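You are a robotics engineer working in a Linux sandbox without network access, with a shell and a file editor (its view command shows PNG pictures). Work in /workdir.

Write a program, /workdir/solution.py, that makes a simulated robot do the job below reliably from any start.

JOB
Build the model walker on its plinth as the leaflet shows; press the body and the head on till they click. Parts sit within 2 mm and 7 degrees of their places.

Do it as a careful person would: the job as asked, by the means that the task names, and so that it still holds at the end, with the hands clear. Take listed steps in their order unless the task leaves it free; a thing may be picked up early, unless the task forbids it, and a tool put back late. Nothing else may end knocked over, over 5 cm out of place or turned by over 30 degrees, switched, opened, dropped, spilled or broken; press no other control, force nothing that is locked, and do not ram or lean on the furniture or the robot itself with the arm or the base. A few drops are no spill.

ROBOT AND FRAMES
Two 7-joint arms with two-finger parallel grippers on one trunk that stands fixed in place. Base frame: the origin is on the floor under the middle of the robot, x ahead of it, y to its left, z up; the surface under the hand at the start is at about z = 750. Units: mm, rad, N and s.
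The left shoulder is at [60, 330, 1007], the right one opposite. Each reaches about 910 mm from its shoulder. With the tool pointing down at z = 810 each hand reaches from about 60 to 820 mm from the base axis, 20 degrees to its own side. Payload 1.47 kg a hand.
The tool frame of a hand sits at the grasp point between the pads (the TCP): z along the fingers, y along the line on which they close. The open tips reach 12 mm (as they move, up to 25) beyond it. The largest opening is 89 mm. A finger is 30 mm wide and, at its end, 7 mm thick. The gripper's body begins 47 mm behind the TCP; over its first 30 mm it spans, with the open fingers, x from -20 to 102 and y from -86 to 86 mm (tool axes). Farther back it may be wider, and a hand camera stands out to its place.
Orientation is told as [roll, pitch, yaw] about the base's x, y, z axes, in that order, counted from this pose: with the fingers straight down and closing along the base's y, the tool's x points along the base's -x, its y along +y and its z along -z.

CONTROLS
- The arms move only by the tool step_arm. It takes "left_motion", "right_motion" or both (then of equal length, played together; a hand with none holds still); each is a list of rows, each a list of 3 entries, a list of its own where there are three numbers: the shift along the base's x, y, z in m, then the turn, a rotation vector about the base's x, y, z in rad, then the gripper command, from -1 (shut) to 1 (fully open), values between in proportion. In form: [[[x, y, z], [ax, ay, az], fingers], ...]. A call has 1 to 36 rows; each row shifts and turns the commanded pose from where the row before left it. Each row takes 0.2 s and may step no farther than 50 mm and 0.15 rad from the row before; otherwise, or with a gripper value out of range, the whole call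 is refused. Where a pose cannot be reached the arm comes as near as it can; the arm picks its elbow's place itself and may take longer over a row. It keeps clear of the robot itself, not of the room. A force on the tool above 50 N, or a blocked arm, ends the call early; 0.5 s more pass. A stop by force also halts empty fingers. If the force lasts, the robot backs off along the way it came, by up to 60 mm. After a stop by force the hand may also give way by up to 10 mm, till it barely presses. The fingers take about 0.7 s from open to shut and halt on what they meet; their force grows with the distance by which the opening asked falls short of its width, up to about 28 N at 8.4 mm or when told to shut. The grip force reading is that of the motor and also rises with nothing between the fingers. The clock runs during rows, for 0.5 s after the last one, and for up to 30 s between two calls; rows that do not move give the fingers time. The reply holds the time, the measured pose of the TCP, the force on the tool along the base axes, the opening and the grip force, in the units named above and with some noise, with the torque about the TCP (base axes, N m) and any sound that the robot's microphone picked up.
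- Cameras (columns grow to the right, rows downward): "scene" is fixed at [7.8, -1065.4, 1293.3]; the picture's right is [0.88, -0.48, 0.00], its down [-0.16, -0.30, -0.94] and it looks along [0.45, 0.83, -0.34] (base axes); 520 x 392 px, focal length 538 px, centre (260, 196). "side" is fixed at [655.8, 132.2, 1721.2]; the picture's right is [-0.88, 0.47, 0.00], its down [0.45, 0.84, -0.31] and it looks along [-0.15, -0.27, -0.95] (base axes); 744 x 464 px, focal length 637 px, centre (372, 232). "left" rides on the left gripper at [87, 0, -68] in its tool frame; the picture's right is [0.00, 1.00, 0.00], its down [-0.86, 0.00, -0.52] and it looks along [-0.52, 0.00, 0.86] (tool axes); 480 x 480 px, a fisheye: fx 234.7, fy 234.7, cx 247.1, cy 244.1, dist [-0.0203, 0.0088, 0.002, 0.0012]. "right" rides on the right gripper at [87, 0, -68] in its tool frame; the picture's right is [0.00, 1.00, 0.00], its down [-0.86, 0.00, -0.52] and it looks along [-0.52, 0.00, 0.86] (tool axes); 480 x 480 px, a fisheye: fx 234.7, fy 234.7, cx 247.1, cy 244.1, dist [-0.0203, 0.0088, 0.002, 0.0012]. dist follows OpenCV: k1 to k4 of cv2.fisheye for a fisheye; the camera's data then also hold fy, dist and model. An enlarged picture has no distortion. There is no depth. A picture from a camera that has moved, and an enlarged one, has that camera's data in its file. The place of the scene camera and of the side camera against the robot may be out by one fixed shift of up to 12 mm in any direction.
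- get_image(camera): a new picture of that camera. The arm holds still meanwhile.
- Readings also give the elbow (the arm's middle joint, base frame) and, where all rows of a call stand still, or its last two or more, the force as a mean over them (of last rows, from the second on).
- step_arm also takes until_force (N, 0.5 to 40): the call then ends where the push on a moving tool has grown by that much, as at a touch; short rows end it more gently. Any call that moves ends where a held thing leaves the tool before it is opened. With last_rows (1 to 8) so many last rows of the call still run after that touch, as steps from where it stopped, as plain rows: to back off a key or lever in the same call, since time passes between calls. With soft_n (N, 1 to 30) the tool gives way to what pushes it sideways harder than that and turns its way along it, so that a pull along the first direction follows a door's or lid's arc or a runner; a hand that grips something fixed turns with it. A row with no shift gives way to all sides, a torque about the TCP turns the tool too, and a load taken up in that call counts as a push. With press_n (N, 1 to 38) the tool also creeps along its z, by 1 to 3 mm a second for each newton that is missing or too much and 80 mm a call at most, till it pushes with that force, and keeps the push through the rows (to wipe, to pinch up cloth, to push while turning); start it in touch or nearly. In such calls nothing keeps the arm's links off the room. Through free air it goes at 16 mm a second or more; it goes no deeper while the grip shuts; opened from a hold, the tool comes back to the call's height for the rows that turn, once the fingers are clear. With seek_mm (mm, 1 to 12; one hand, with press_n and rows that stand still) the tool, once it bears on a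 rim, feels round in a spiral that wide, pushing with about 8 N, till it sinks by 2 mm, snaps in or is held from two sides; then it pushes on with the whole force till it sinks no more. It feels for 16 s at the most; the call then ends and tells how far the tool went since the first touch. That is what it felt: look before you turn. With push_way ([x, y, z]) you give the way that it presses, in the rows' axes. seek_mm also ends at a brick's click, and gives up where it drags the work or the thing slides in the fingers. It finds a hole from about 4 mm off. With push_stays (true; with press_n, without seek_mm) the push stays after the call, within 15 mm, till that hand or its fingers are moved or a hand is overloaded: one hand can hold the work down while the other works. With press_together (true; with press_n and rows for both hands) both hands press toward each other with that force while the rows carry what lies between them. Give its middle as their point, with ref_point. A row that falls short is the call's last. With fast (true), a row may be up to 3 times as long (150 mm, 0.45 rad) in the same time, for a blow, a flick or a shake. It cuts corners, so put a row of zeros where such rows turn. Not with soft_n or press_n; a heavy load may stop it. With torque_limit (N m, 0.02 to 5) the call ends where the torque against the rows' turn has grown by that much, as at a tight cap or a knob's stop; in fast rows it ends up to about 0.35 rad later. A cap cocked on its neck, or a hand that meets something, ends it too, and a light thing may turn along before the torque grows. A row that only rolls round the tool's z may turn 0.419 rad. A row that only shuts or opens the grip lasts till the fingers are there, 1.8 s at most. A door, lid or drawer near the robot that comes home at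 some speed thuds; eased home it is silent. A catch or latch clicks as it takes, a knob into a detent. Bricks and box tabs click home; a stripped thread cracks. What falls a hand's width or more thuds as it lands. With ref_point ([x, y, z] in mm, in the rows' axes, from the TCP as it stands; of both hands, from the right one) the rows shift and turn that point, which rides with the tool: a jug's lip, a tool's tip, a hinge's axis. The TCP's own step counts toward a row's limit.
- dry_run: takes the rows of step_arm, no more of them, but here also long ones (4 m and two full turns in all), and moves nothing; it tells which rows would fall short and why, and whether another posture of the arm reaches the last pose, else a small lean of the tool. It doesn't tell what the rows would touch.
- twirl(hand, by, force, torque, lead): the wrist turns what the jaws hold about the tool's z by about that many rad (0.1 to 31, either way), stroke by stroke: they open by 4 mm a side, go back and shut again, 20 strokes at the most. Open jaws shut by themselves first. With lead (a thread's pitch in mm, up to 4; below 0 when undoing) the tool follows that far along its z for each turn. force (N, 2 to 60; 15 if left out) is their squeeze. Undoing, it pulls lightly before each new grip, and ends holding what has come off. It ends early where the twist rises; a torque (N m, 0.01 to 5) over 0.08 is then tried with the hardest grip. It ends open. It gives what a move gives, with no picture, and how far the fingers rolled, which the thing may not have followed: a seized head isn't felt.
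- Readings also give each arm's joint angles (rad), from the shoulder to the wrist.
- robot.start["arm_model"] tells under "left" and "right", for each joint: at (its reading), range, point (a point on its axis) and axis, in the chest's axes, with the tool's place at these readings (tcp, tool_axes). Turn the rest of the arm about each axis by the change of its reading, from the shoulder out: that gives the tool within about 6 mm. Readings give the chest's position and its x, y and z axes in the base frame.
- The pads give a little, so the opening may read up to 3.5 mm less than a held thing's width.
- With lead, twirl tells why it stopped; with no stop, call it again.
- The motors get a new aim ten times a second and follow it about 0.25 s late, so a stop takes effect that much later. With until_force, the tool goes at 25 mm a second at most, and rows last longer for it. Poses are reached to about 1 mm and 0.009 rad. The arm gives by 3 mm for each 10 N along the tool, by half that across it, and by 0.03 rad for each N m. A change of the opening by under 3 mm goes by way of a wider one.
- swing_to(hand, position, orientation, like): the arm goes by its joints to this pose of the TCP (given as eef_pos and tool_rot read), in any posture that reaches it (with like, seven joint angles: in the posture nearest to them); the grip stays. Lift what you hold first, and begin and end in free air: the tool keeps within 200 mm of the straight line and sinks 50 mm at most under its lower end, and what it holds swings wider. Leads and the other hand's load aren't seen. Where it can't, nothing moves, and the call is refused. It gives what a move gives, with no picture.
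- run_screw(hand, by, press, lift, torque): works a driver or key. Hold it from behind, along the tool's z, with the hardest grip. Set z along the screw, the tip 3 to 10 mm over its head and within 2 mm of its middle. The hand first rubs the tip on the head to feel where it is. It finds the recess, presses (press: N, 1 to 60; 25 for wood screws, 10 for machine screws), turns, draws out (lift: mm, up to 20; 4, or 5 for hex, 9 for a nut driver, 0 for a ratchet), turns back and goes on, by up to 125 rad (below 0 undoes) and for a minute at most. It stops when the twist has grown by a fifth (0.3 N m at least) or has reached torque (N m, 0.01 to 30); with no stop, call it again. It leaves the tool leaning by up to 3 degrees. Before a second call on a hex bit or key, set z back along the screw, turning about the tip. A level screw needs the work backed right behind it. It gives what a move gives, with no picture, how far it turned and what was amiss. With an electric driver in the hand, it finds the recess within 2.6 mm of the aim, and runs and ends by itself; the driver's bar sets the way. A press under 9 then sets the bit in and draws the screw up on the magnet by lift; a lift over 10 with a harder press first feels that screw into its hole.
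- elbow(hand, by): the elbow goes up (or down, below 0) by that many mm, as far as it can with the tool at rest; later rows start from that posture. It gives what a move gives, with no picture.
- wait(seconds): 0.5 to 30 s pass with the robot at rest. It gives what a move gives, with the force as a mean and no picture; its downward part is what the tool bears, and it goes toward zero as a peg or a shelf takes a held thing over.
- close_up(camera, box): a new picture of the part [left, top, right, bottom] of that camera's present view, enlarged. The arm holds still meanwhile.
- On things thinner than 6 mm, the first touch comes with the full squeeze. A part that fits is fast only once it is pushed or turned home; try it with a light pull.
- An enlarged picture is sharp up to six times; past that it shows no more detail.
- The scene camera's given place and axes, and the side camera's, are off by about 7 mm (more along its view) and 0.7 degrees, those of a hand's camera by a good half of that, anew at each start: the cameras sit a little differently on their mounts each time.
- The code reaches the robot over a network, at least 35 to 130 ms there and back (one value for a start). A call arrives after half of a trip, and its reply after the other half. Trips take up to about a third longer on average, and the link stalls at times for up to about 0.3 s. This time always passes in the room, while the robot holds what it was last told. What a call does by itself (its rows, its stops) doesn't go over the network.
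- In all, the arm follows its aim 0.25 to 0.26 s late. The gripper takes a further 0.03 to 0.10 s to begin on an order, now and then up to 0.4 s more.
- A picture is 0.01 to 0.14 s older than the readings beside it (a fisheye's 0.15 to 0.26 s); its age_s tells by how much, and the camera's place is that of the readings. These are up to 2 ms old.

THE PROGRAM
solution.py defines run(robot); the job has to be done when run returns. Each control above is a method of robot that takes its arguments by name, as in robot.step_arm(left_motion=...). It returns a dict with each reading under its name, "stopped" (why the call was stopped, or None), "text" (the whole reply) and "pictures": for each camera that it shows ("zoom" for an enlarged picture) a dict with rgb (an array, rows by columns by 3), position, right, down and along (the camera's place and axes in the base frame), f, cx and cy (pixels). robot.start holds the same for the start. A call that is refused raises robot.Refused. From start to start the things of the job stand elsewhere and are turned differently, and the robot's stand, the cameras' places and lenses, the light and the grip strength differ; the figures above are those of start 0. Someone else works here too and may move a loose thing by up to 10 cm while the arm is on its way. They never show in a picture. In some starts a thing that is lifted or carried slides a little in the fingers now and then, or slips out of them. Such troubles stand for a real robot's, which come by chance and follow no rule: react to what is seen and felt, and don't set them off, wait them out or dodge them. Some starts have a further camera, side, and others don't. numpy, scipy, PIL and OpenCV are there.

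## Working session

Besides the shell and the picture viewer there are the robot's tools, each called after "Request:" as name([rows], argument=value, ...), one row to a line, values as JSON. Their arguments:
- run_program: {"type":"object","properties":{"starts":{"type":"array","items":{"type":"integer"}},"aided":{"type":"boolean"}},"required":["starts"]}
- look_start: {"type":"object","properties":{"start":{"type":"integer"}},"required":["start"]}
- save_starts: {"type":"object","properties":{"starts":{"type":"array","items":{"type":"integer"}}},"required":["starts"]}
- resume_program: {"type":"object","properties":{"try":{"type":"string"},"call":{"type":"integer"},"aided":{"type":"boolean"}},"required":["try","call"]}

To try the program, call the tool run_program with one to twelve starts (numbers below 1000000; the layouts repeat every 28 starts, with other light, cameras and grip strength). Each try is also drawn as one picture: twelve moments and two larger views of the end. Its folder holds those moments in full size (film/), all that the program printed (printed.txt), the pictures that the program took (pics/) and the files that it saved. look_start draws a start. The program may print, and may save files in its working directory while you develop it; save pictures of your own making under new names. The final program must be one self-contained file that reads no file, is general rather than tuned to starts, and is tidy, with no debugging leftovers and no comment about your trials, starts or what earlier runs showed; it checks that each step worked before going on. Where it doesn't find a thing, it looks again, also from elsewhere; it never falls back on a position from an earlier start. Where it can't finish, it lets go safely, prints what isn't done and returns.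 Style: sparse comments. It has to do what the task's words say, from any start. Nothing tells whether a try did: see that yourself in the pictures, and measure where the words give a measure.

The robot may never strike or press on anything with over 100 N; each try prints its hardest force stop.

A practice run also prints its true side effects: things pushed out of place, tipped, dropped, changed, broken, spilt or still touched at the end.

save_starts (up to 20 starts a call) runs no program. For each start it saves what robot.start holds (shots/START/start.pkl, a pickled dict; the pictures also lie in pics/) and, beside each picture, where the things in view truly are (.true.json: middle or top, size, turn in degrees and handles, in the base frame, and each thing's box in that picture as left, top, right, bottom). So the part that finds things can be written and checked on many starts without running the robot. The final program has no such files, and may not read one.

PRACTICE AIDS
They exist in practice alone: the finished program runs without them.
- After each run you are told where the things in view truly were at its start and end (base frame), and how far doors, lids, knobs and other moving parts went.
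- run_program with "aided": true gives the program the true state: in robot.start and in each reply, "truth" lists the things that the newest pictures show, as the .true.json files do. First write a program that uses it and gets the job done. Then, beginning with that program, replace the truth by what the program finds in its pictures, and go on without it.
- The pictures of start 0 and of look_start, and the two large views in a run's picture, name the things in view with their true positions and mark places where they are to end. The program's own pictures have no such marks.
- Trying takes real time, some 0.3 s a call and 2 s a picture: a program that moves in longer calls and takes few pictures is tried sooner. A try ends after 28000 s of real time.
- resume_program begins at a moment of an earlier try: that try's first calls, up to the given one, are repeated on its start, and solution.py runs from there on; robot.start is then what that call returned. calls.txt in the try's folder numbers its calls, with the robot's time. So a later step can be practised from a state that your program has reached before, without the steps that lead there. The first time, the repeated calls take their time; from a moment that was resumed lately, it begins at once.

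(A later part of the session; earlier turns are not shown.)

```bash
cd /workdir; cat src/g_find.py src/h_room.py
```

```text
# ---------------------------------------------------------------- telling parts and their poses

class Thing:
    def __init__(self, kind, T, views=()):
        self.kind, self.shape, self.pose, self.views = kind, SHAPES[kind], T, list(views)
        self.rivals, self.failed = [], []

    @property
    def centre(self):
        return apply(self.pose, self.shape.centre)


ASPECTS = [arc(way, Z) for way in sphere(260)]
CUBE_TURNS = Rotation.create_group('O').as_matrix()
HALF_TURNS = Rotation.create_group('D2').as_matrix()
SPAN = 14       # pixels from the middle to the rim of a template
ROUND = np.hypot(*np.mgrid[-SPAN:SPAN + 1, -SPAN:SPAN + 1]) <= SPAN


@functools.lru_cache(None)
def templates(kind):
    """A part's colours as seen from all round, and which colours these are."""
    shape = SHAPES[kind]
    used = sorted(set(shape.colours) - {-1})
    grid = np.argwhere(ROUND)[:, ::-1] - SPAN
    grid = np.c_[grid * shape.radius / SPAN, np.zeros(len(grid))]
    images = [paint(shape, pose(-R @ shape.centre, R), -500 * Z, grid)[0] for R in ASPECTS]
    return (np.array(images)[:, None] == np.array(used)[:, None]).reshape(len(ASPECTS), -1).astype(np.float32), used


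def guesses(kind, patch, count=4):
    """The best distinct poses of a part near the middle of a patch, with their gains."""
    shape, (images, used) = SHAPES[kind], templates(kind)
    size = shape.radius / SPAN
    stride = max(1, round(3 / size))
    n = SPAN + 4 * stride
    gain = cv2.GaussianBlur(patch.gain[..., used], (0, 0), .5 * size / patch.step) * (size / patch.step) ** 2
    rolls, scores = [rot(Z * a) for a in np.arange(28) * 2 * math.pi / 28], []
    for roll in rolls:
        A = roll[:2, :2] * size / patch.step
        warp = np.c_[A, patch.n - A @ (n, n)]
        image = np.array([cv2.warpAffine(gain[..., c], warp, (2 * n + 1,) * 2, flags=cv2.INTER_LINEAR | cv2.WARP_INVERSE_MAP)
                          for c in range(len(used))])
        windows = np.lib.stride_tricks.sliding_window_view(image, ROUND.shape, (1, 2))[:, ::stride, ::stride]
        scores.append(windows.transpose(1, 2, 0, 3, 4)[..., ROUND].reshape(81, -1) @ images.T)
    scores = np.array(scores)
    where, best, found = scores.argmax(1), scores.max(1), []
    for r, a in zip(*np.unravel_index(np.argsort(-best, axis=None)[:200], best.shape)):
        R = patch.axes @ rolls[r] @ ASPECTS[a]
        if all(gap(pose(R=R), T)[1] > .5 for _, T in found):
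            shift = np.array([where[r, a] % 9 - 4, where[r, a] // 9 - 4, 0]) * size * stride
            found.append((best[r, a], pose(patch.centre + patch.axes @ rolls[r] @ shift - R @ shape.centre, R)))
            if len(found) == count:
                break
    return found


def anchor(shape, T0, shift, turn):
    """A prior that holds a shape near a pose."""
    stiff = np.diag(np.r_[np.ones(3) * shift, np.ones(3) * turn] ** -2)
    return lambda T: (stiff, stiff @ offset(T, T0, shape))


def judge(thing, others=()):
    """Rates a pose: its merit for comparing, and the shares of its area and edges that the views bear out."""
    shape, gain, area, edges = thing.shape, 0, 0, []
    for view in thing.views:
        T = fit(shape, thing.pose, [view], (1.5, .7), others, anchor(shape, thing.pose, .5, .002))[1][0]
        part, whole = Patch(view, thing.centre, shape.radius, shape.radius / 30, others).score(shape, T)
        gain, area = gain + part, area + whole
        edges.append(edge_support(shape, T, view, others))
    edges = np.concatenate(edges)
    thing.merit = gain + 3 * shape.step * (edges - .4).sum()
    thing.area, thing.agreement = area, (gain / (area + 60), edges.sum() / (len(edges) + 5))
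    return thing


def credible(thing):
    return thing.agreement[0] > .6 and thing.agreement[1] > .5


def confirmed(thing):
    """Like credible, for a thing that was expected there; shade and reflections may spoil its colours."""
    return thing.agreement[0] > .3 and thing.agreement[1] + .25 * thing.agreement[0] > .75


def alike(a, b, within=.3):
    return a.kind == b.kind and gap(a.pose, b.pose)[1] < within


def best_of(things, likelihood):
    """The likeliest of some readings of one thing, with the others as its rivals."""
    for thing in things:
        thing.merit -= abs(thing.merit) * (1 - likelihood(thing.shape, thing.pose))
    best, *rest = sorted(things, key=lambda t: -t.merit)
    best.rivals = [t for t in rest if t.merit > .7 * best.merit and not alike(t, best)]
    return best


def levelled(shape, T):
    """The nearest pose in which one of the part's axes is upright."""
    up = T[:3, np.abs(T[2, :3]).argmax()]
    return turned(T, rotvec(arc(up * np.sign(up[2]), Z)), apply(T, shape.centre))


def twins(thing):
    """Other poses, and the other arm, that look much like a thing."""
    for kind in ('claw', 'drill') if thing.kind in ('claw', 'drill') else (thing.kind,):
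        for R in CUBE_TURNS if kind == 'head' else HALF_TURNS:
            R = thing.pose[:3, :3] @ R
            yield kind, pose(thing.centre - R @ SHAPES[kind].centre, R)


def recognise(kinds, centre, views, others, likelihood):
    """The part that best explains some views round a point, or None."""
    patches = [Patch(view, centre, max(SHAPES[kind].radius for kind in kinds) + 30, 1.5, others) for view in views]
    rough, things = [], []
    for patch in patches[:2]:
        found = sorted(((gain, kind, T) for kind in kinds for gain, T in guesses(kind, patch)), key=lambda f: -f[0])
        depths = lattice((patch.axes[:, 2], 36 * (len(views) > 1), 1.5), *[(way, 3, 1.5) for way in patch.axes.T[:2]])
        rough += [(kind, *align(SHAPES[kind], start, patches, depths))
                  for gain, kind, T in found[:14] if gain > max(60, .55 * found[0][0])
                  for start in (T, levelled(SHAPES[kind], T))]

    def weigh(candidates, count):
        tried = []
        for kind, T, gain in sorted(candidates, key=lambda c: -c[2] * likelihood(SHAPES[c[0]], c[1]) ** .5):
            if len(tried) < count and not any(alike(Thing(kind, T), other, .2) for other in tried):
                tried.append(Thing(kind, T))
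                things.append(judge(Thing(kind, fit(SHAPES[kind], T, views, ROUGH, others)[0], views), others))

    weigh(rough, 8)
    near = lattice(*[(way, 12 * (len(views) > 1 or k < 2), 1) for k, way in enumerate(patches[0].axes.T)])
    for _ in range(2 * bool(things)):
        best = max(things, key=lambda t: t.merit)
        close = [(kind, *align(SHAPES[kind], T, patches, near)) for kind, T in twins(best) if kind in kinds]
        weigh([twin for twin in close if twin[2] > .7 * max(t[2] for t in close)], 10)
        if max(t.merit for t in things) < best.merit + 100:
            break
    return best_of(things, likelihood) if things else None


def track(thing, views, others, slack=(3, .06)):
    """A thing as some views show it, if it is still about where it was."""
    shape = thing.shape
    patches = [Patch(view, thing.centre, shape.radius + 14, 1.2, others) for view in views]
    across = patches[0].axes.T[:2]
    aligned = align(shape, thing.pose, patches, lattice(*[(way, 10, 1) for way in across]))[0]
    starts = [thing.pose, aligned] if gap(aligned, thing.pose)[0] > 2 else [thing.pose]
    found = []
    for T in starts + [shifted(aligned, 2 * way) for way in (*across, *-across)]:
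        if len(found) < len(starts) or not any(map(confirmed, found)):
            T = fit(shape, T, views, ROUGH + (.5,), others, anchor(shape, T, *slack))[0]
            found.append(judge(Thing(thing.kind, T, views), others))
    return max(found, key=lambda t: t.merit)


# ---------------------------------------------------------------- the table and what is on it

TABLE_HEIGHT = 750
CELL = 4
MAP = np.stack(np.meshgrid(np.arange(260, 960, CELL), np.arange(-640, 640, CELL), [0.], indexing='ij'), -1)[:, :, 0]


def balance_colours(view):
    """Takes the camera's colour cast from the bare table top."""
    points = (MAP[18:120:2, 40:-40:2] + TABLE_HEIGHT * Z).reshape(-1, 3)
    colours = view.colours(view.project(points[view.covers(points)][None]))[0]
    blue = colours[:, 2] / (colours[:, 0] + 1)
    wood = colours[np.abs(blue - np.percentile(blue, 35)) < .06]
    view.eye.balance = view.eye.balance * TABLE_COLOUR / np.median(wood, axis=0)


def from_above(view, height, others=()):
    """A view spread out on the map, and where it tells anything."""
    points = MAP + np.asarray(height)[..., None] * Z
    seen = unhidden(view, points.reshape(-1, 3), others).reshape(MAP.shape[:2])
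    return view.colours(view.project(points)), seen


def find_sheet(kind, views, rim, edge_height, others=()):
    """Finds a white sheet by its rim, which is given as points with their inward directions."""
    slopes = []
    for view in views:
        colours, seen = from_above(view, TABLE_HEIGHT + edge_height)
        for other in others:
            seen &= other.shape.distance(apply(inv(other.pose), MAP.reshape(-1, 3) + other.centre[2] * Z)).reshape(seen.shape) > 6
        blue = cv2.GaussianBlur(np.log(colours[..., 2] + 10), (0, 0), .8)
        slopes.append(np.array(np.gradient(blue)) * seen)
    slope = np.sum(slopes, axis=0)
    slope *= np.minimum(1, .15 / (np.linalg.norm(slope, axis=0) + 1e-6))
    best, n = (-np.inf, None), math.ceil(np.abs(rim[0]).max() * 1.2 / CELL)
    for yaw in np.radians(np.arange(-130, -50, 1.5)):
        points, inward = (v @ rot(Z * yaw).T for v in rim)
        kernel = np.zeros((2, 2 * n + 1, 2 * n + 1), np.float32)
        kernel[:, *(points[:, :2] / CELL + n).round().astype(int).T] = inward[:, :2].T
        score = sum(cv2.filter2D(s.astype(np.float32), -1, k, borderType=cv2.BORDER_CONSTANT) for s, k in zip(slope, kernel))
        if score.max() > best[0]:
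            best = score.max(), pose(MAP.reshape(-1, 3)[score.argmax()] + TABLE_HEIGHT * Z, rot(Z * yaw))
    shape = SHAPES[kind]
    level = anchor(shape, best[1], (30, 30, .5), (1e-3, 1e-3, .1))
    return Thing(kind, fit(shape, best[1], views, (16, 12, 8, 5, 4), prior=level)[0], views)


def rim_of(*sides):
    """Points along straight sides, with the direction to their left."""
    ends = np.array(sides, float)
    ends = np.concatenate([ends, np.zeros((len(ends), 2, 1))], 2)
    points = [np.linspace(a, b, int(np.linalg.norm(b - a) / CELL)) for a, b in ends]
    return np.vstack(points), np.vstack([np.tile(np.cross(Z, unit(b - a)), (len(p), 1)) for (a, b), p in zip(ends, points)])


BOARD_RIM = rim_of(*itertools.pairwise([(-240, -130), (240, -130), (240, 130), (-240, 130), (-240, -130)]))
LEAFLET_RIM = rim_of(*itertools.pairwise([(-210, 16), (-210, 0), (210, 0), (210, 16)]))


class Room:
    """What is known to be on the table."""

    def __init__(self):
        self.table, self.board, self.leaflet, self.fixtures, self.bare = TABLE_HEIGHT, None, None, [], None
        self.loose, self.model = [], {}         # the model's parts go by the numbers of the leaflet's steps

    @property
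    def things(self):
        return self.loose + list(self.model.values())

    def remove(self, thing):
        self.loose = [t for t in self.loose if t is not thing]
        self.model = {k: t for k, t in self.model.items() if t is not thing}

    def find_sheets(self, views):
        self.board = find_sheet('board', views, BOARD_RIM, 9)
        self.leaflet = find_sheet('leaflet', views, LEAFLET_RIM, 1, [self.board])
        self.table, self.fixtures = self.board.pose[2, 3], [self.board, Thing('stand', self.leaflet.pose)]
        bare = np.zeros(MAP.shape[:2], bool)
        for view in views:
            rgb, seen = from_above(view, self.table)
            bare |= seen & (colour_odds(rgb)[..., (WHITE, WOOD)].sum(-1) > .5)
        bare = cv2.morphologyEx(np.pad(bare, 20).astype(np.uint8), cv2.MORPH_CLOSE, np.ones((35, 35)))
        self.bare = cv2.distanceTransform(bare, cv2.DIST_L2, 3)[20:-20, 20:-20] * CELL

    def besides(self, *things):
        return [t for t in self.things + [self.leaflet] if t not in things]

    def floor(self, points, margin=0):
        return self.table + 9 * (self.on_board(points) > -margin)

    def unrest(self, shape, T):
        """How far a pose would float above the floor, or (below zero) sink into it."""
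        points = apply(T, shape.hull)
        return min(0, (points[:, 2] - self.floor(points, -4)).min()) + max(0, (points[:, 2] - self.floor(points, 4)).min())

    def likelihood(self, shape, T):
        off = self.unrest(shape, T)
        return np.interp(off, (-8, -2.5, 3, 10), (.5, 1, 1, .8))

    def clearance(self, tool, boxes, *skip):
        """How near some boxes that ride with a tool come to anything; 30 stands for more."""
        if not self.fixtures:
            return 30
        corners, back = apply(tool, box_corners(boxes)), inv(tool)
        least = min(30, (corners[:, 2] - self.floor(corners, 2)).min())
        for thing in self.things + self.fixtures:
            if least > 0 and thing not in skip:
                T = back @ thing.pose
                near = box_distances(boxes, apply(T, thing.shape.centre[None])) < thing.shape.radius + least
                if thing in self.fixtures:
                    apart = thing.shape.distance(apply(inv(thing.pose), corners)).min()
                    least = min(least, apart, box_distances(boxes, apply(T, thing.shape.edges[:, :3])).min()) if apart < 70 else least
                elif near.any():
                    least = min(least, box_distances(boxes[near], apply(T, thing.shape.cloud)).min())
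        return least

    def elbow_room(self, points, *skip):
        """How far places on the map are from things and from the table's rim."""
        room = map_coordinates(self.bare, ((points - MAP[0, 0]) / CELL)[:, :2].T, order=1)
        room = np.minimum(room, self.fixtures[1].shape.distance(apply(inv(self.leaflet.pose), points)))
        for thing in self.things:
            if thing not in skip:
                outline = apply(thing.pose, thing.shape.cloud[::8])[:, :2]
                room = np.minimum(room, cKDTree(outline).query(points[:, :2])[0])
        return room

    def on_board(self, points):
        """How far inside the board's rim points are; below zero outside."""
        return ((240, 130) - np.abs(apply(inv(self.board.pose), points)[..., :2])).min(-1)

    def spots(self, views, known=(), colours=(YELLOW, TEAL, RED, GREY), size=8, rise=0):
        """Places where all views show colours that no known thing explains, the clearest first."""
        height, maps = self.floor(MAP) + 11 + rise, []
        for view in views:
            rgb, seen = from_above(view, height, [*known, self.leaflet])
            maps.append(np.where(seen, colour_odds(rgb)[..., colours].sum(-1), np.nan))
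        count = np.isfinite(maps).sum(0)
        strength = np.nan_to_num(np.fmin.reduce(maps)) * np.where(count < len(views), .6, 1)
        for thing in known:
            near = np.linalg.norm(MAP[..., :2] - thing.centre[:2], axis=-1) < thing.shape.radius + 5
            strength[near] *= thing.shape.distance(apply(inv(thing.pose), MAP[near] + height[near][:, None] * Z)) > 4
        across, behind, _ = apply(inv(self.leaflet.pose), MAP).transpose(2, 0, 1)
        strength[(behind > 35) & (np.abs(across) < 210 + behind / 2)] = 0
        strength = np.subtract(*(k * cv2.GaussianBlur(strength.astype(np.float32), (0, 0), blur / CELL)
                                 for k, blur in ((1, size), (.9, 5 * size))))
        peaks = (strength > .1) & (strength >= cv2.dilate(strength, np.ones((9, 9))))
        points = (MAP + (height + 6)[..., None] * Z)[peaks]
        remote = np.linalg.norm((points[:, :2] - (580, 0)) / (420, 560), axis=1)
        return points[np.argsort(-strength[peaks] * np.exp(-2 * remote ** 6))]
```

```bash
cd /workdir; cat src/i_plan.py src/d_eyes.py
```

```text
# ---------------------------------------------------------------- planning holds

PLAY = 10       # how much wider than a part the fingers open
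HOVER = 70      # how far back the hand waits and looks
LIFT = (Z * 20, Z * 50)

Hold = collections.namedtuple('Hold', 'tool width flaw')
Plan = collections.namedtuple('Plan', 'cost hand hold goal final')


@functools.lru_cache(None)
def holds(kind):
    """Ways to hold a part between two facing sides, in families of one direction, each with its best first."""
    shape, families = SHAPES[kind], []
    points = shape.surface(1.3) - shape.mass_centre
    for axis, turn in itertools.product(range(3), np.arange(24) * math.pi / 12):
        R = rot(np.eye(3)[axis] * turn) @ np.roll(np.eye(3), axis - 1, 0)
        local, family = points @ R, []
        for across in range(-24, 25, 4):
            strip = local[np.abs(local[:, 0] - across) < 18]
            for depth in (8, 11, 14, 18, 23, 29) if len(strip) else ():
                tip = strip[:, 2].min() + depth
                under = strip[strip[:, 2] < tip + 2]
                low, high = under[:, 1].min(), under[:, 1].max()
                pad = under[(np.abs(under[:, 0] - across) < 15) & (under[:, 2] < tip)]
                a, b = pad[pad[:, 1] < low + .9, ::2], pad[pad[:, 1] > high - .9, ::2]
                area, width = min(len(a), len(b)) * 1.3 ** 2, round(high - low, 1)
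                if area < 20 or not 12 < width < WIDEST - PLAY or local[:, 2].min() < tip - 48:
                    continue
                first, last = np.maximum(a.min(0), b.min(0)), np.minimum(a.max(0), b.max(0))
                middle = (first + last) / 2
                if (last - first).min() > 3 and tip - first[1] > 4.5:
                    flaw = (25 / area + 3 / np.linalg.norm(last - first) + 2 / (tip - first[1])
                            + np.linalg.norm(middle) / 100 + abs(middle[0] - across) / 40)
                    family.append((flaw, shape.mass_centre + R @ (across, (low + high) / 2, tip - tip_reach(width)), width))
        family.sort(key=lambda f: f[0])
        families += [[Hold(pose(p, R * flip), width, flaw) for flaw, p, width in family]
                     for flip in ((1, 1, 1), (-1, -1, 1)) if family]
    return families


@functools.lru_cache(None)
def rests(kind):
    """Poses in which a part lies firmly on a level floor at the origin, upright first."""
    shape, found = SHAPES[kind], [np.eye(4)]
    for plane in ConvexHull(shape.hull).equations:
        R = arc(plane[:3], -Z)
        T = pose(-plane[3] * Z - (R @ shape.mass_centre) * (1, 1, 0), R)
        points = apply(T, shape.hull)
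        feet = points[points[:, 2] < .3, :2]
        if all(angle(T[2, :3], other[2, :3]) > .25 for other in found) and np.ptp(feet, axis=0).min() > 5:
            if ConvexHull(feet, qhull_options='QJ').equations[:, 2].max() < -.27 * apply(T, shape.mass_centre)[2]:
                found.append(T)
    return found


def backed(tool, by):
    return shifted(tool, -by * tool[:3, 2])


def slant(tool):
    return angle(tool[:3, 2], -Z)


class Site:
    """A pose at which a part is taken or left, and the way by which it comes or goes in the hand."""

    def __init__(self, room, thing, T, path=LIFT, steepest=1.15, weight=.8):
        self.room, self.thing, self.pose, self.path = room, thing, T, path
        self.steepest, self.weight, self.known = steepest, weight, {}

    def strain(self, hold):
        lean = slant(self.pose @ hold.tool)
        failures = sum(gap(hold.tool, old.tool)[1] < .2 for old in self.thing.failed)
        return self.weight * lean ** 2 + .4 * failures if lean < self.steepest else np.inf

    def stances(self, hold):
        tool = self.pose @ hold.tool
        return [tool] + [shifted(tool, d) for d in self.path] + [backed(tool, d) for d in (18, 40, HOVER)]

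    def reaches(self, hand, hold):
        tool, *others = self.stances(hold)
        joints = hand.solve(tool)
        return joints is not None and all(hand.solve(others[k], joints) is not None for k in (len(self.path) - 1, -1))

    def tightness(self, hold):
        if id(hold) not in self.known:
            boxes, least = hand_boxes(hold.width + PLAY, hold.width), 30
            for tool in self.stances(hold):
                if least > 1.8:
                    least = min(least, self.room.clearance(tool, boxes, self.thing))
            self.known[id(hold)] = max(0, 6 - least) * .1 if least > 1.8 else np.inf
        return self.known[id(hold)]


def best_hold(hands, sites, families, limit=np.inf):
    """The cheapest hand and hold that serve all sites, as (cost, hand, hold); None if there is none within a limit."""
    best = None
    for strain, k in sorted((sum(site.strain(family[0]) for site in sites), k) for k, family in enumerate(families)):
        family = families[k]
        if strain + family[0].flaw >= limit:
            continue
        able = [hand for hand in hands if all(site.reaches(hand, family[0]) for site in sites)]
        for hold in family if able else ():
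            cost = strain + hold.flaw
            for site in sites:
                cost += site.tightness(hold) if cost < limit else 0
            if cost < limit:
                able.sort(key=lambda hand: np.linalg.norm(sites[0].pose[:3, 3] - hand.shoulder))
                for hand in able:
                    if all(site.reaches(hand, hold) for site in sites):
                        limit, best = cost, (cost, hand, hold)
                        break
    return best


def free_places(room, hands, thing, wish, space, reach=680):
    """Level places that both hands reach, with space round them, near a wished one."""
    points = MAP[::3, ::3].reshape(-1, 3)
    span = np.max([np.linalg.norm((points - hand.shoulder)[:, :2], axis=1) for hand in hands], axis=0)
    points, span = points[span < reach], span[span < reach]
    points[:, 2] = room.floor(points)
    radius = np.linalg.norm(thing.shape.hull[:, :2], axis=1).max() if thing.kind == 'plinth' else thing.shape.radius
    gaps, rim = room.elbow_room(points, thing) - radius, room.on_board(points)
    cost = np.linalg.norm((points - wish)[:, :2], axis=1) / 300 + np.maximum(0, span - 620) / 40 + np.maximum(0, 480 - points[:, 0]) / 130 + np.maximum(0, 1 - gaps / space) * 2
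    cost[(gaps < 8) | (np.abs(rim) < radius + 4) & (rim < 45)] = np.inf
    places = []
    while len(places) < 3 and np.isfinite(cost.min()):
        places.append(points[cost.argmin()])
        cost[np.linalg.norm(points - places[-1], axis=1) < 70] = np.inf
    return places


def set_downs(room, thing, places):
    """Sites at which a part could be set down, upright ones first, each with a small cost."""
    for rest in sorted(rests(thing.kind), key=tilt)[:1 if thing.kind == 'plinth' else None]:
        for rank, place in enumerate(places):
            for turn in sorted(np.arange(-11, 13) * math.pi / 12, key=abs):
                yaw = heading(thing.pose @ inv(rest)) + turn
                yield Site(room, thing, pose(place, rot(Z * yaw)) @ rest), .1 * abs(turn) + .1 * rank


def plan_move(room, hands, thing, target):
    """The next move that brings a part towards its target: straight there, or else to where it can be held better."""
    start, families = Site(room, thing, thing.pose), holds(thing.kind)
    direct = best_hold(hands, (start, target), families)
    best = direct and Plan(*direct, target.pose, True)
    if direct and direct[0] < 1.8:
        return best
    takes = sorted(filter(None, (best_hold([hand], (start,), [family]) and (hand, family)
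                                 for hand in hands for family in families)), key=lambda t: start.strain(t[1][0]))
    if not takes:
        return best
    places = free_places(room, hands, thing, (thing.centre + target.pose[:3, 3]) / 2, 90)
    for site, extra in set_downs(room, thing, places):
        upright = tilt(site.pose) < .01
        extra += 1.2 if upright else 4 + tilt(site.pose)
        for hand in hands:
            limit = best.cost - extra - .2 if best else np.inf
            found = best_hold([hand], (start, site), [family for h, family in takes if h is hand], limit)
            if found and (not upright or best_hold(hands, (site, target), families, 1.8)):
                best = Plan(found[0] + extra, *found[1:], site.pose, False)
    return best


def plan_aside(room, hands, thing, places):
    """A move that leaves a thing at one of some places."""
    start, best = Site(room, thing, thing.pose), None
    for site, extra in set_downs(room, thing, places):
        extra = 4 * extra + tilt(site.pose)
        found = best_hold(hands, (start, site), holds(thing.kind), best.cost - extra if best else np.inf)
        if found:
            best = Plan(found[0] + extra, *found[1:], site.pose, False)
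    return best


def plan_plinth(room, hands, plinth):
    """A move that leaves the plinth level and in reach of both hands; None if it already is."""
    middle = plinth.pose[:3, 3]
    rim = room.on_board(apply(plinth.pose, box(58, 42, 0)))
    firm = tilt(plinth.pose) < .03 and (room.on_board(middle) > 28 or rim.max() < 0)
    span = max(np.linalg.norm((middle - hand.shoulder)[:2]) for hand in hands)
    if firm and span < 650 and room.elbow_room(middle[None], plinth)[0] > 65:
        return None
    return plan_aside(room, hands, plinth, free_places(room, hands, plinth, middle, 30, 640))


# ---------------------------------------------------------------- cameras

def camera_pose(picture):
    U, _, V = np.linalg.svd(np.array([picture[k] for k in ('right', 'down', 'along')], float).T)
    return pose(picture['position'], U @ V)


def through_lens(lens, points, zoom=1.):
    """Pixels of points that are given in a camera's own axes."""
    if 'dist' in lens:
        r = np.hypot(points[..., 0], points[..., 1]) + 1e-9
        off_axis = np.arctan2(r, points[..., 2])
        scale = off_axis * np.polyval(np.r_[lens['dist'][::-1], 1], off_axis ** 2) / r
    else:
        scale = 1 / np.maximum(points[..., 2], 1e-3)
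    return points[..., :2] * scale[..., None] * lens['f'] * zoom + (lens['cx'], lens['cy'])


def hidden_by_hand(tool, opening, origin, points):
    """Whether a gripper stands between its own camera and these points."""
    boxes = hand_boxes(opening)[:10] + np.array([-1, 1])[:, None] * (.7, .3, .7)
    start = apply(inv(tool), origin)
    way = apply(inv(tool), points) - start + 1e-9
    enter, leave = 0, 1
    for k in range(3):
        a, b = ((boxes[:, end, k, None] - start[k]) / way[:, k] for end in (0, 1))
        enter, leave = np.maximum(enter, np.minimum(a, b)), np.minimum(leave, np.maximum(a, b))
    return (enter < leave).any(0)


class Eye:
    """A hand camera, with what has been learnt of how it truly sits."""

    def __init__(self, arm):
        self.arm = arm
        self.lens = arm.link.robot.start['pictures'][arm.name]
        self.mount = inv(arm.pose) @ camera_pose(self.lens)
        self.error, self.zoom, self.balance = np.eye(4), 1., np.ones(3, np.float32)
        self.doubt = 6.

    def at(self, tool):
        return tool @ self.mount @ self.error

    def sees(self, tool, point, size, opening=WIDEST):
        camera = self.at(tool)
        rim = point + sphere(8) * size / 2
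        return (angle(point - camera[:3, 3], camera[:3, 2]) < .9
                and not hidden_by_hand(tool, opening, camera[:3, 3], rim).any())

    def glance(self):
        reply = self.arm.link.call('get_image', camera=self.arm.name)
        return View(self, reply['pictures'][self.arm.name], self.arm.pose, self.arm.opening)

    def look(self, point, size):
        """An enlarged picture that just takes in a ball of this size."""
        rim = apply(inv(self.at(self.arm.pose)), point + sphere(60) * size / 2)
        uv = through_lens(self.lens, rim)
        middle, half = np.clip((uv.min(0) + uv.max(0)) / 2, 12, 468), np.ptp(uv, axis=0) / 2
        half = np.maximum(half * (1 - .3 * min(1, angle(rim.mean(0), Z) ** 2)), 12)
        frame = np.clip(np.r_[middle - half, middle + half], 0, 480).round()
        reply = self.arm.link.call('close_up', camera=self.arm.name, box=[int(v) for v in frame])
        return View(self, reply['pictures']['zoom'], self.arm.pose, self.arm.opening)


class View:
    def __init__(self, eye, picture, tool, opening):
        self.eye, self.lens, self.tool, self.opening = eye, picture, tool, opening
        self.given, self.rgb = camera_pose(picture), np.asarray(picture['rgb'], np.uint8)

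    @property
    def pose(self):
        return self.given @ self.eye.error

    @property
    def origin(self):
        return self.pose[:3, 3]

    def project(self, points):
        return through_lens(self.lens, apply(inv(self.pose), points), self.eye.zoom)

    def grain(self, point):
        """The size of a pixel at a point."""
        across = arc(Z, point - self.origin).T[:2]
        return 1 / max(np.linalg.norm(self.project(point + across) - self.project(point), axis=1).min(), .05)

    def covers(self, points):
        uv = self.project(points)
        inside = ((uv > 2) & (uv < np.array(self.rgb.shape[1::-1]) - 3)).all(1)
        inside &= unit(points - self.origin) @ self.pose[:3, 2] > .5
        return inside & ~hidden_by_hand(self.tool, self.opening, self.origin, points)

    def colours(self, uv):
        """The picture's colours at a two-dimensional array of pixels, freed of the camera's cast."""
        uv = uv.astype(np.float32)
        return cv2.remap(self.rgb, uv[..., 0], uv[..., 1], cv2.INTER_LINEAR, borderMode=cv2.BORDER_REPLICATE) * self.eye.balance
```

```bash
cd /workdir; cat src/e_colour.py src/f_fit.py
```

```text
# ---------------------------------------------------------------- colours

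TABLE_COLOUR = np.array([205, 172, 124], np.float32)
# Mean and spread of log red/green, log green/blue and log brightness, once the table has its own colour.
PALETTE = [
    (YELLOW, (.31, .95, 4.82), (.04, .26, .2)), (YELLOW, (.36, .85, 4.32), (.03, .17, .25)),
    (YELLOW, (.4, 1.1, 4.23), (.04, .18, .28)), (YELLOW, (.38, .72, 3.4), (.05, .17, .3)),
    (TEAL, (-.3, .08, 4.09), (.12, .06, .25)), (TEAL, (-.48, -.03, 4.72), (.12, .04, .22)),
    (TEAL, (-.17, .1, 3.5), (.07, .06, .3)),
    (RED, (.76, .3, 4.06), (.1, .07, .28)), (RED, (.68, .19, 4.64), (.1, .05, .22)),
    (RED, (.7, .28, 3.35), (.11, .1, .3)),
    (GREY, (.18, .22, 3.86), (.08, .09, .28)), (GREY, (.07, .1, 4.02), (.04, .04, .28)),
    (GREY, (.03, .02, 4.5), (.03, .03, .33)), (GREY, (.1, .13, 3.1), (.07, .08, .33)),
    (CLAY, (.33, .33, 4.9), (.03, .04, .2)), (CLAY, (.38, .33, 4.4), (.035, .04, .22)),
    (WHITE, (.06, .11, 5.2), (.025, .03, .19)), (WHITE, (.04, .09, 5.41), (.03, .04, .13)),
    (WHITE, (0, 0, 5.4), (.09, .1, .12)),
    (WOOD, (.18, .34, 4.88), (.025, .035, .21)), (WOOD, (.16, .3, 5.12), (.025, .035, .16))]


def colour_table():
    level = np.log(((np.arange(64) + .5) / 3.5) ** 2 + 10).astype(np.float32)
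    r, g, b = np.meshgrid(level, level, level, indexing='ij', sparse=True)
    odds = np.zeros((64, 64, 64, 9), np.float32)
    for colour, mean, spread in PALETTE:
        far = sum(((v - m) / s) ** 2 for v, m, s in zip((r - g, g - b, (r + g + b) / 3), mean, spread))
        odds[..., colour] += (1 + far / 6) ** -4.5 / np.prod(spread)
    odds /= odds.sum(-1, keepdims=True)
    odds[..., PLAIN] = .8 * odds[..., :CLAY].sum(-1) + .15
    odds[..., STEEL] = odds[..., :PLAIN] @ (.1, .4, .1, .95, .5, .7, .5)
    return odds.reshape(-1, 9)


COLOUR_TABLE = colour_table()


def colour_odds(rgb):
    """For each pixel, how likely it is to be of each colour."""
    level = np.minimum(np.sqrt(rgb) * 3.5, 63).astype(np.int32)
    return COLOUR_TABLE[level[..., 0] << 12 | level[..., 1] << 6 | level[..., 2]]


def paint(shape, T, origin, points):
    """The colour (-1: none) and depth of a shape on the rays from an origin through points."""
    start = apply(inv(T), origin)
    depth, solid = shape.cast(start, unit(apply(inv(T), points.reshape(-1, 3)) - start))
    return shape.colours[solid].reshape(points.shape[:-1]), depth.reshape(points.shape[:-1])


def in_line(thing, origin, point, reach):
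    return np.linalg.norm(np.cross(thing.centre - origin, unit(point - origin))) < thing.shape.radius + reach


class Patch:
    """A square of a view, seen head-on, with how well each colour would explain each of its pixels."""

    def __init__(self, view, centre, half, step, others=()):
        self.origin, self.centre, self.step = view.origin, centre, step
        self.axes, self.n = arc(Z, centre - self.origin), math.ceil(half / step)
        line = np.arange(-self.n, self.n + 1) * step
        self.grid = centre + np.stack(np.meshgrid(line, line), -1) @ self.axes.T[:2]
        odds = colour_odds(view.colours(view.project(self.grid)))
        self.open = view.covers(self.grid.reshape(-1, 3)).reshape(odds.shape[:2]).astype(np.float32)
        self.screen = np.full(self.open.shape, np.inf)
        for other in others:
            if in_line(other, self.origin, centre, 1.5 * half):
                colour, depth = paint(other.shape, other.pose, self.origin, self.grid)
                self.open *= np.where(colour < 0, 1, 1 - np.take_along_axis(odds, colour[..., None], 2)[..., 0])
                self.screen = np.minimum(self.screen, depth)
        self.open *= self.screen > np.linalg.norm(self.grid - self.origin, axis=-1) - 5
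        self.gain = (2 * odds - 1) * self.open[..., None] * step ** 2

    def pixels(self, points):
        local = (points - self.origin) @ self.axes
        return local[..., :2] / local[..., 2:] * np.linalg.norm(self.centre - self.origin) / self.step + self.n

    def score(self, shape, T):
        """The area that a pose explains less the area that it gets wrong, and the area that it covers."""
        colour, depth = paint(shape, T, self.origin, self.grid)
        on = depth < self.screen
        return self.gain[on, colour[on]].sum(), self.open[on].sum() * self.step ** 2

    def slide(self, shape, T, shifts):
        """The same gain for many shifts of a pose."""
        centre, n = apply(T, shape.centre), math.ceil(1.1 * shape.radius / self.step)
        line = np.arange(-n, n + 1) * self.step
        colour = paint(shape, T, self.origin, centre + np.stack(np.meshgrid(line, line), -1) @ self.axes.T[:2])[0]
        total = np.zeros(self.open.shape, np.float32)
        for c in set(colour.flat) - {-1}:
            total += cv2.filter2D(self.gain[..., c], -1, (colour == c).astype(np.float32), borderType=cv2.BORDER_CONSTANT)
        return map_coordinates(total, self.pixels(centre + shifts).T[::-1], order=1, cval=total.min())


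def lattice(*spans):
    """All combinations of shifts, each span being a direction, a reach and a step."""
    lines = [np.outer(np.arange(-(reach // step), reach // step + 1) * step, way) for way, reach, step in spans]
    return sum(line.reshape((-1,) + (1,) * k + (3,)) for k, line in enumerate(lines)).reshape(-1, 3)


def align(shape, T, patches, shifts):
    """The best of some shifts of a pose, and its gain."""
    gain = sum(patch.slide(shape, T, shifts) for patch in patches)
    best = (gain - .02 * (shifts ** 2).sum(1) ** .5).argmax()
    return shifted(T, shifts[best]), gain[best]


# ---------------------------------------------------------------- fitting shapes to pictures

ROUGH = (4, 4, 3, 3, 2, 1.2, .7)        # how far edges are sought, round by round


def nudged(T, step, centre):
    return shifted(turned(T, step[3:6], centre), step[:3])


def offset(A, B, shape):
    """The shift and turn about the shape's middle that take pose A to pose B."""
    return np.r_[apply(B, shape.centre) - apply(A, shape.centre), rotvec(B[:3, :3] @ A[:3, :3].T)]


def unhidden(view, points, others):
    seen = view.covers(points)
    far = np.linalg.norm(points - view.origin, axis=1)
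    for other in others:
        if len(points) and in_line(other, view.origin, points.mean(0), np.ptp(points, axis=0).max()):
            seen &= paint(other.shape, other.pose, view.origin, points)[1] > far - 1
    return seen


def outline(shape, T, view, others=()):
    """Edge points that a view should show: place, outward normal, direction, colours inside and outside."""
    origin, edges = apply(inv(T), view.origin), shape.edges
    rays = unit(edges[:, :3] - origin)
    a, b = (rays * edges[:, 6:9]).sum(1), (rays * edges[:, 9:12]).sum(1)
    keep = (a * b < 0) | ((a < -.15) & (b < -.15) & shape.sharp)
    keep &= np.abs((rays * edges[:, 3:6]).sum(1)) < .97
    edges, rays, rim = edges[keep], rays[keep], (a * b < 0)[keep]
    points, solid = edges[:, :3], edges[:, 12].astype(int)
    far = np.linalg.norm(points - origin, axis=1)
    out = unit(np.cross(rays, edges[:, 3:6]))
    out *= np.sign((out * (edges[:, 6:9] + edges[:, 9:12])).sum(1) + 1e-9)[:, None]
    depth, hit = (v.reshape(2, -1) for v in
                  shape.cast(origin, unit(np.vstack([points - .25 * out, points + .25 * out]) - origin)))
    inner, outer = shape.colours[hit]
    step = (depth[1] > far - .5) & ((outer != inner) | (depth[1] > far + 2.5))
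    keep = (hit[0] == solid) & np.where(rim, step, (hit[1] == solid) & (np.abs(depth[0] - far) < 2))
    keep[keep] = unhidden(view, apply(T, points[keep]), others)
    R = T[:3, :3].T
    return apply(T, points[keep]), out[keep] @ R, edges[keep, 3:6] @ R, inner[keep], outer[keep]


def find_edges(view, edges, reach):
    """How far outward of each expected point the picture has its edge, and how clear that is."""
    points, out, along, inner, outer = edges
    grain = view.grain(points.mean(0))
    step = max(grain, reach / 16)
    n = max(2, round(reach / step))
    s = np.arange(-n - 3, n + 4) * step
    uv = view.project(points)
    across, sideways = view.project(points + out) - uv, unit(view.project(points + along) - uv)
    line = uv[:, None] + s[:, None] * across[:, None]
    profile = sum(view.colours(line + k * sideways[:, None]) for k in (-1.5, 0, 1.5)) / 3
    slope = np.linalg.norm(profile[:, 3:-1] - profile[:, 1:-3], axis=2)
    clear = np.tanh(slope / (profile[:, 2:-2].mean(2) + 40) / .22)[:, 1:-1]
    own = np.take_along_axis(colour_odds(profile), inner[:, None, None], 2)[..., 0]
    before, beyond = np.maximum(own[:, :-6], own[:, 1:-5]), np.minimum(own[:, 6:], own[:, 5:-1])
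    fits = np.where((inner >= PLAIN)[:, None], .5, (.2 + .8 * before) * (1 - .6 * beyond * (inner != outer)[:, None]))
    peak = (slope[:, 1:-1] >= slope[:, 2:]) & (slope[:, 1:-1] > slope[:, :-2])
    merit = peak * clear * fits
    rows, best = np.arange(len(uv)), (merit * np.exp(-1.4 * (s[3:-3] / (n * step)) ** 2)).argmax(1)
    low, top, high = (slope[rows, best + k] for k in range(3))
    fine = np.clip(.5 * (low - high) / np.minimum(low - 2 * top + high, -1e-6), -.5, .5)
    return s[best + 3] + fine * step, merit[rows, best] * clear[rows, best], grain


def edge_terms(shape, T, view, reach, others=()):
    """Normal equations for a shift and turn of the shape and for the camera's zoom, from one view."""
    edges = outline(shape, T, view, others)
    points, out = edges[:2]
    if len(points) < 8:
        return np.zeros((7, 7)), np.zeros(7)
    miss, weight, grain = find_edges(view, edges, reach)
    axis, to = view.pose[:3, 2], points - view.origin
    J = np.c_[out, np.cross(points - apply(T, shape.centre), out), -(to @ axis) * (out @ axis)]
    weight = weight / (1 + (miss / max(reach / 4, .6 * grain, .12)) ** 2) / (.15 ** 2 + (.7 * grain) ** 2 + (reach / 8) ** 2)
    return J.T @ (J * weight[:, None]), J.T @ (weight * miss)


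def slackness(view):
    return np.diag(np.repeat([view.eye.doubt, view.eye.doubt / 300], 3) ** 2)


def fit(shape, T, views, reaches, others=(), prior=None):
    """Moves a shape onto its edges in the views, each of which may be a little out.

    prior(T) gives further normal equations. Returns the pose and the pose as each view has it."""
    slack = np.zeros((len(views), 6))
    for reach in reaches:
        centre = apply(T, shape.centre)
        H, g = prior(T) if prior else (0, 0)
        H, g, terms = H + np.diag(np.repeat([.02, .02 * 20 ** 2], 3)), g + np.zeros(6), []
        for view, own in zip(views, slack):
            Hv, gv = edge_terms(shape, nudged(T, own, centre), view, reach, others)
            Hv, gv, S = Hv[:6, :6], gv[:6] + Hv[:6, :6] @ own, slackness(view)
            soft = np.linalg.inv(np.eye(6) + Hv @ S)
            H, g = H + soft @ Hv, g + soft @ gv
            terms.append((S @ soft, Hv, gv))
        step = np.linalg.solve(H, g)
        slack = np.array([give @ (gv - Hv @ step) for give, Hv, gv in terms])
        T = nudged(T, step, centre)
    return T, [nudged(T, own, apply(T, shape.centre)) for own in slack]


def edge_support(shape, T, view, others=()):
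    """For each edge point that a view should show, how well the picture bears it out (0 to 1)."""
    edges = outline(shape, T, view, others)
    if len(edges[0]) < 8:
        return np.zeros(0)
    miss, weight, grain = find_edges(view, edges, .8)
    return np.minimum(1, 2 * weight) * np.exp(-.5 * (miss / max(.25, .8 * grain)) ** 2)


def calibrate(things):
    """Learns how the cameras truly sit from things that were seen from several sides."""
    eyes = list(dict.fromkeys(view.eye for thing in things for view in thing.views))
    size = 7 * len(eyes) + 6 * len(things)
    sightings = []
    for k, thing in enumerate(things):
        for view in thing.views:
            T = thing.pose
            if view.eye.doubt > 1:
                patch = Patch(view, thing.centre, thing.shape.radius + 25, 2)
                T = align(thing.shape, T, [patch], lattice(*[(way, 24, 1) for way in patch.axes.T[:2]]))[0]
            T = fit(thing.shape, T, [view], (3, 2, 1.2, .7, .5, .5))[1][0]
            support = edge_support(thing.shape, T, view)
            if len(support) > 40 and support.mean() > .45:
                sightings.append((k, view, inv(view.pose) @ T, view.eye.zoom, *edge_terms(thing.shape, T, view, .5)))
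    slack, trust = np.diag(np.r_[[.3] * 3, [.001] * 3, 0] ** 2), np.ones(len(sightings))
    for turn in range(5):
        H, g = np.eye(size) * 1e-6, np.zeros(size)
        for e, eye in enumerate(eyes):
            stiff = np.r_[[5.] * 3, [.007] * 3, .007] ** -2
            H[7 * e:7 * e + 7, 7 * e:7 * e + 7] += np.diag(stiff)
            g[7 * e:7 * e + 7] -= stiff * np.r_[eye.error[:3, 3], rotvec(eye.error), eye.zoom - 1]
        for i, (k, view, seen, zoom, Hv, gv) in enumerate(sightings):
            thing, R, e, t = things[k], view.pose[:3, :3], 7 * eyes.index(view.eye), 7 * len(eyes) + 6 * k
            J = np.zeros((7, size))
            J[:6, t:t + 6], J[:3, e:e + 3], J[3:6, e + 3:e + 6], J[6, e + 6] = np.eye(6), -R, -R, 1
            J[:3, e + 3:e + 6] = np.cross(thing.centre - view.origin, R.T).T
            miss = np.r_[offset(thing.pose, view.pose @ seen, thing.shape), zoom - view.eye.zoom]
            soft = np.linalg.inv(np.eye(7) + Hv @ slack)
            if turn > 1:
                trust[i] = 1 / (1 + miss @ soft @ Hv @ miss / 30)
            H += trust[i] * J.T @ soft @ Hv @ J
            g += trust[i] * J.T @ soft @ (gv + Hv @ miss)
        step = np.linalg.solve(H, g)
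        for eye, own in zip(eyes, step[:7 * len(eyes)].reshape(-1, 7)):
            eye.error, eye.zoom = eye.error @ pose(own[:3], rot(own[3:6])), eye.zoom + own[6]
        for thing, own in zip(things, step[7 * len(eyes):].reshape(-1, 6)):
            thing.pose = nudged(thing.pose, own, thing.centre)
    spread = np.sqrt(np.diag(np.linalg.inv(H)))
    for e, eye in enumerate(eyes):
        eye.doubt = max(.4, spread[7 * e:7 * e + 3].max())
```

```bash
cd /workdir; cat dev/t_track.py; cat dev/show.py; ls dev; grep -n "=> \[(" runs/021_start*/log.txt | cut -c1-200
```

```text
"""replays logged tracks (positives) and displaced ones (negatives)"""
exec(open('/workdir/dev/show.py').read().split("if __name__")[0])
rng=np.random.default_rng(0); R=[]
for d in sys.argv[1:]:
    L=Logged(d)
    for i,f in enumerate(L.fits):
        if f['name']!='track': continue
        f,V,O=L.fit(i); sh=SHAPES[f['kind']]; a=(f['slack'],) if f['slack'] else ()
        t=track(Thing(f['kind'],f['T0']),V,O,*a)
        c=[x for x in V[0].truth if NAME.get(x['name'])==t.kind]; err=min([np.linalg.norm(t.centre-x['centre']) for x in c]+[99])
        R.append((d,i,t.kind,len(V),t.agreement,t.area,err,0))
        if i%4==0:
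            T=shifted(f['T0'],np.r_[unit(rng.normal(size=2)),0]*rng.uniform(15,45)); t=track(Thing(f['kind'],T),V,O,*a)
            R.append((d,i,t.kind,len(V),t.agreement,t.area,min([np.linalg.norm(t.centre-x['centre']) for x in c]+[99]),1))
pickle.dump(R,open('/tmp/tr_%s.pkl'%sys.argv[1],'wb'))
"""show.py RUN fitnumbers... -> /tmp/v.png overlays of logged fits (v12 = plain view 12)"""
exec(open('/workdir/dev/ds.py').read())
class Logged:
    def __init__(s,d):
        s.d=d if '/' in d else '/workdir/runs/'+d; D=pickle.load(open(s.d+'/dev.pkl','rb')); s.meta,s.fits=D['views'],D['fits']
        s.F=[f for f in sorted(glob.glob(s.d+'/pics/*.png'),key=lambda f:int(os.path.basename(f).split('_')[0])) if '/000_' not in f and ('zoom' in f or 'left' in f or 'right' in f)]
        assert len(s.F)==len(s.meta),(len(s.F),len(s.meta))
        class R: start=pickle.load(open('/workdir/shots/0/start.pkl','rb')); Refused=ValueError
        s.link=Link(R); s.eyes={h:Eye(Arm(s.link,h)) for h in('left','right')}
    def view(s,n):
        m=s.meta[n]; v=View(s.eyes[m['hand']],readpic(s.F[n]),m['tool'],m['opening']); v.truth=m['truth']; v.n=n; return v
    def fit(s,i):
        f=s.fits[i]
        for h,(a,b,c,d) in f['eyes'].items(): e=s.eyes[h]; e.error,e.zoom,e.doubt,e.balance=a,b,c,d
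        for k in [f['kind']]+(f['arg'] if isinstance(f['arg'],list) else []):
            if k and k not in SHAPES: stage([0]+[int(c) for c in k[6:]])
        return f,[s.view(n) for n in f['views']],[Thing(k,T) for k,T in f['others']]
if __name__=='__main__':
    L=Logged(sys.argv[1]); ims=[]; S=int(os.environ.get('S',300))
    for a in sys.argv[2:]:
        if a[0]=='v': im=cv2.resize(L.view(int(a[1:])).rgb[:,:,::-1],(S,S),interpolation=cv2.INTER_AREA); cv2.putText(im,a,(2,12),0,.4,(255,0,255),1); ims.append(im); continue
        f,V,O=L.fit(int(a))
        for v in V[:3]: ims.append(overlay(v,SHAPES[f['kind']],f['T'],S,O,'#%s %s v%d'%(a,f['kind'],v.n),1.25))
    n=1500//S
    while len(ims)>n and len(ims)%n: ims.append(np.zeros_like(ims[0]))
    cv2.imwrite('/tmp/v.png',np.vstack([np.hstack(ims[i:i+n]) for i in range(0,len(ims),n)]))
__pycache__
arms.py
ba.py
boot.pkl
boot.py
box.json
cache
cal.pkl
collect.py
data.py
ds.py
e1.py
e2.py
e3.py
e4.py
e5.py
fitdev.py
grps.py
hook.py
init.py
lab.py
m1.py
m2.py
m3.py
mk.sh
mlib.py
models.py
mont.py
ov.py
pal.py
pix.npy
pix.py
score.py
show.py
state.pkl
stitch.py
t_cal.py
t_plan.py
t_rec.py
t_track.py
und.py
xlib.py
runs/021_start29/log.txt:3:   50 c24     => [('[0.9 -0.3 -7.2]', 1.0019, 0.52), ('[-0.1 -3.7 -1.2]', 0.9993, 0.61)]
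runs/021_start30/log.txt:3:   56 c24     => [('[-0.0 1.3 3.5]', 0.996, 0.49), ('[4.5 -0.4 -7.3]', 0.9979, 0.49)]
```

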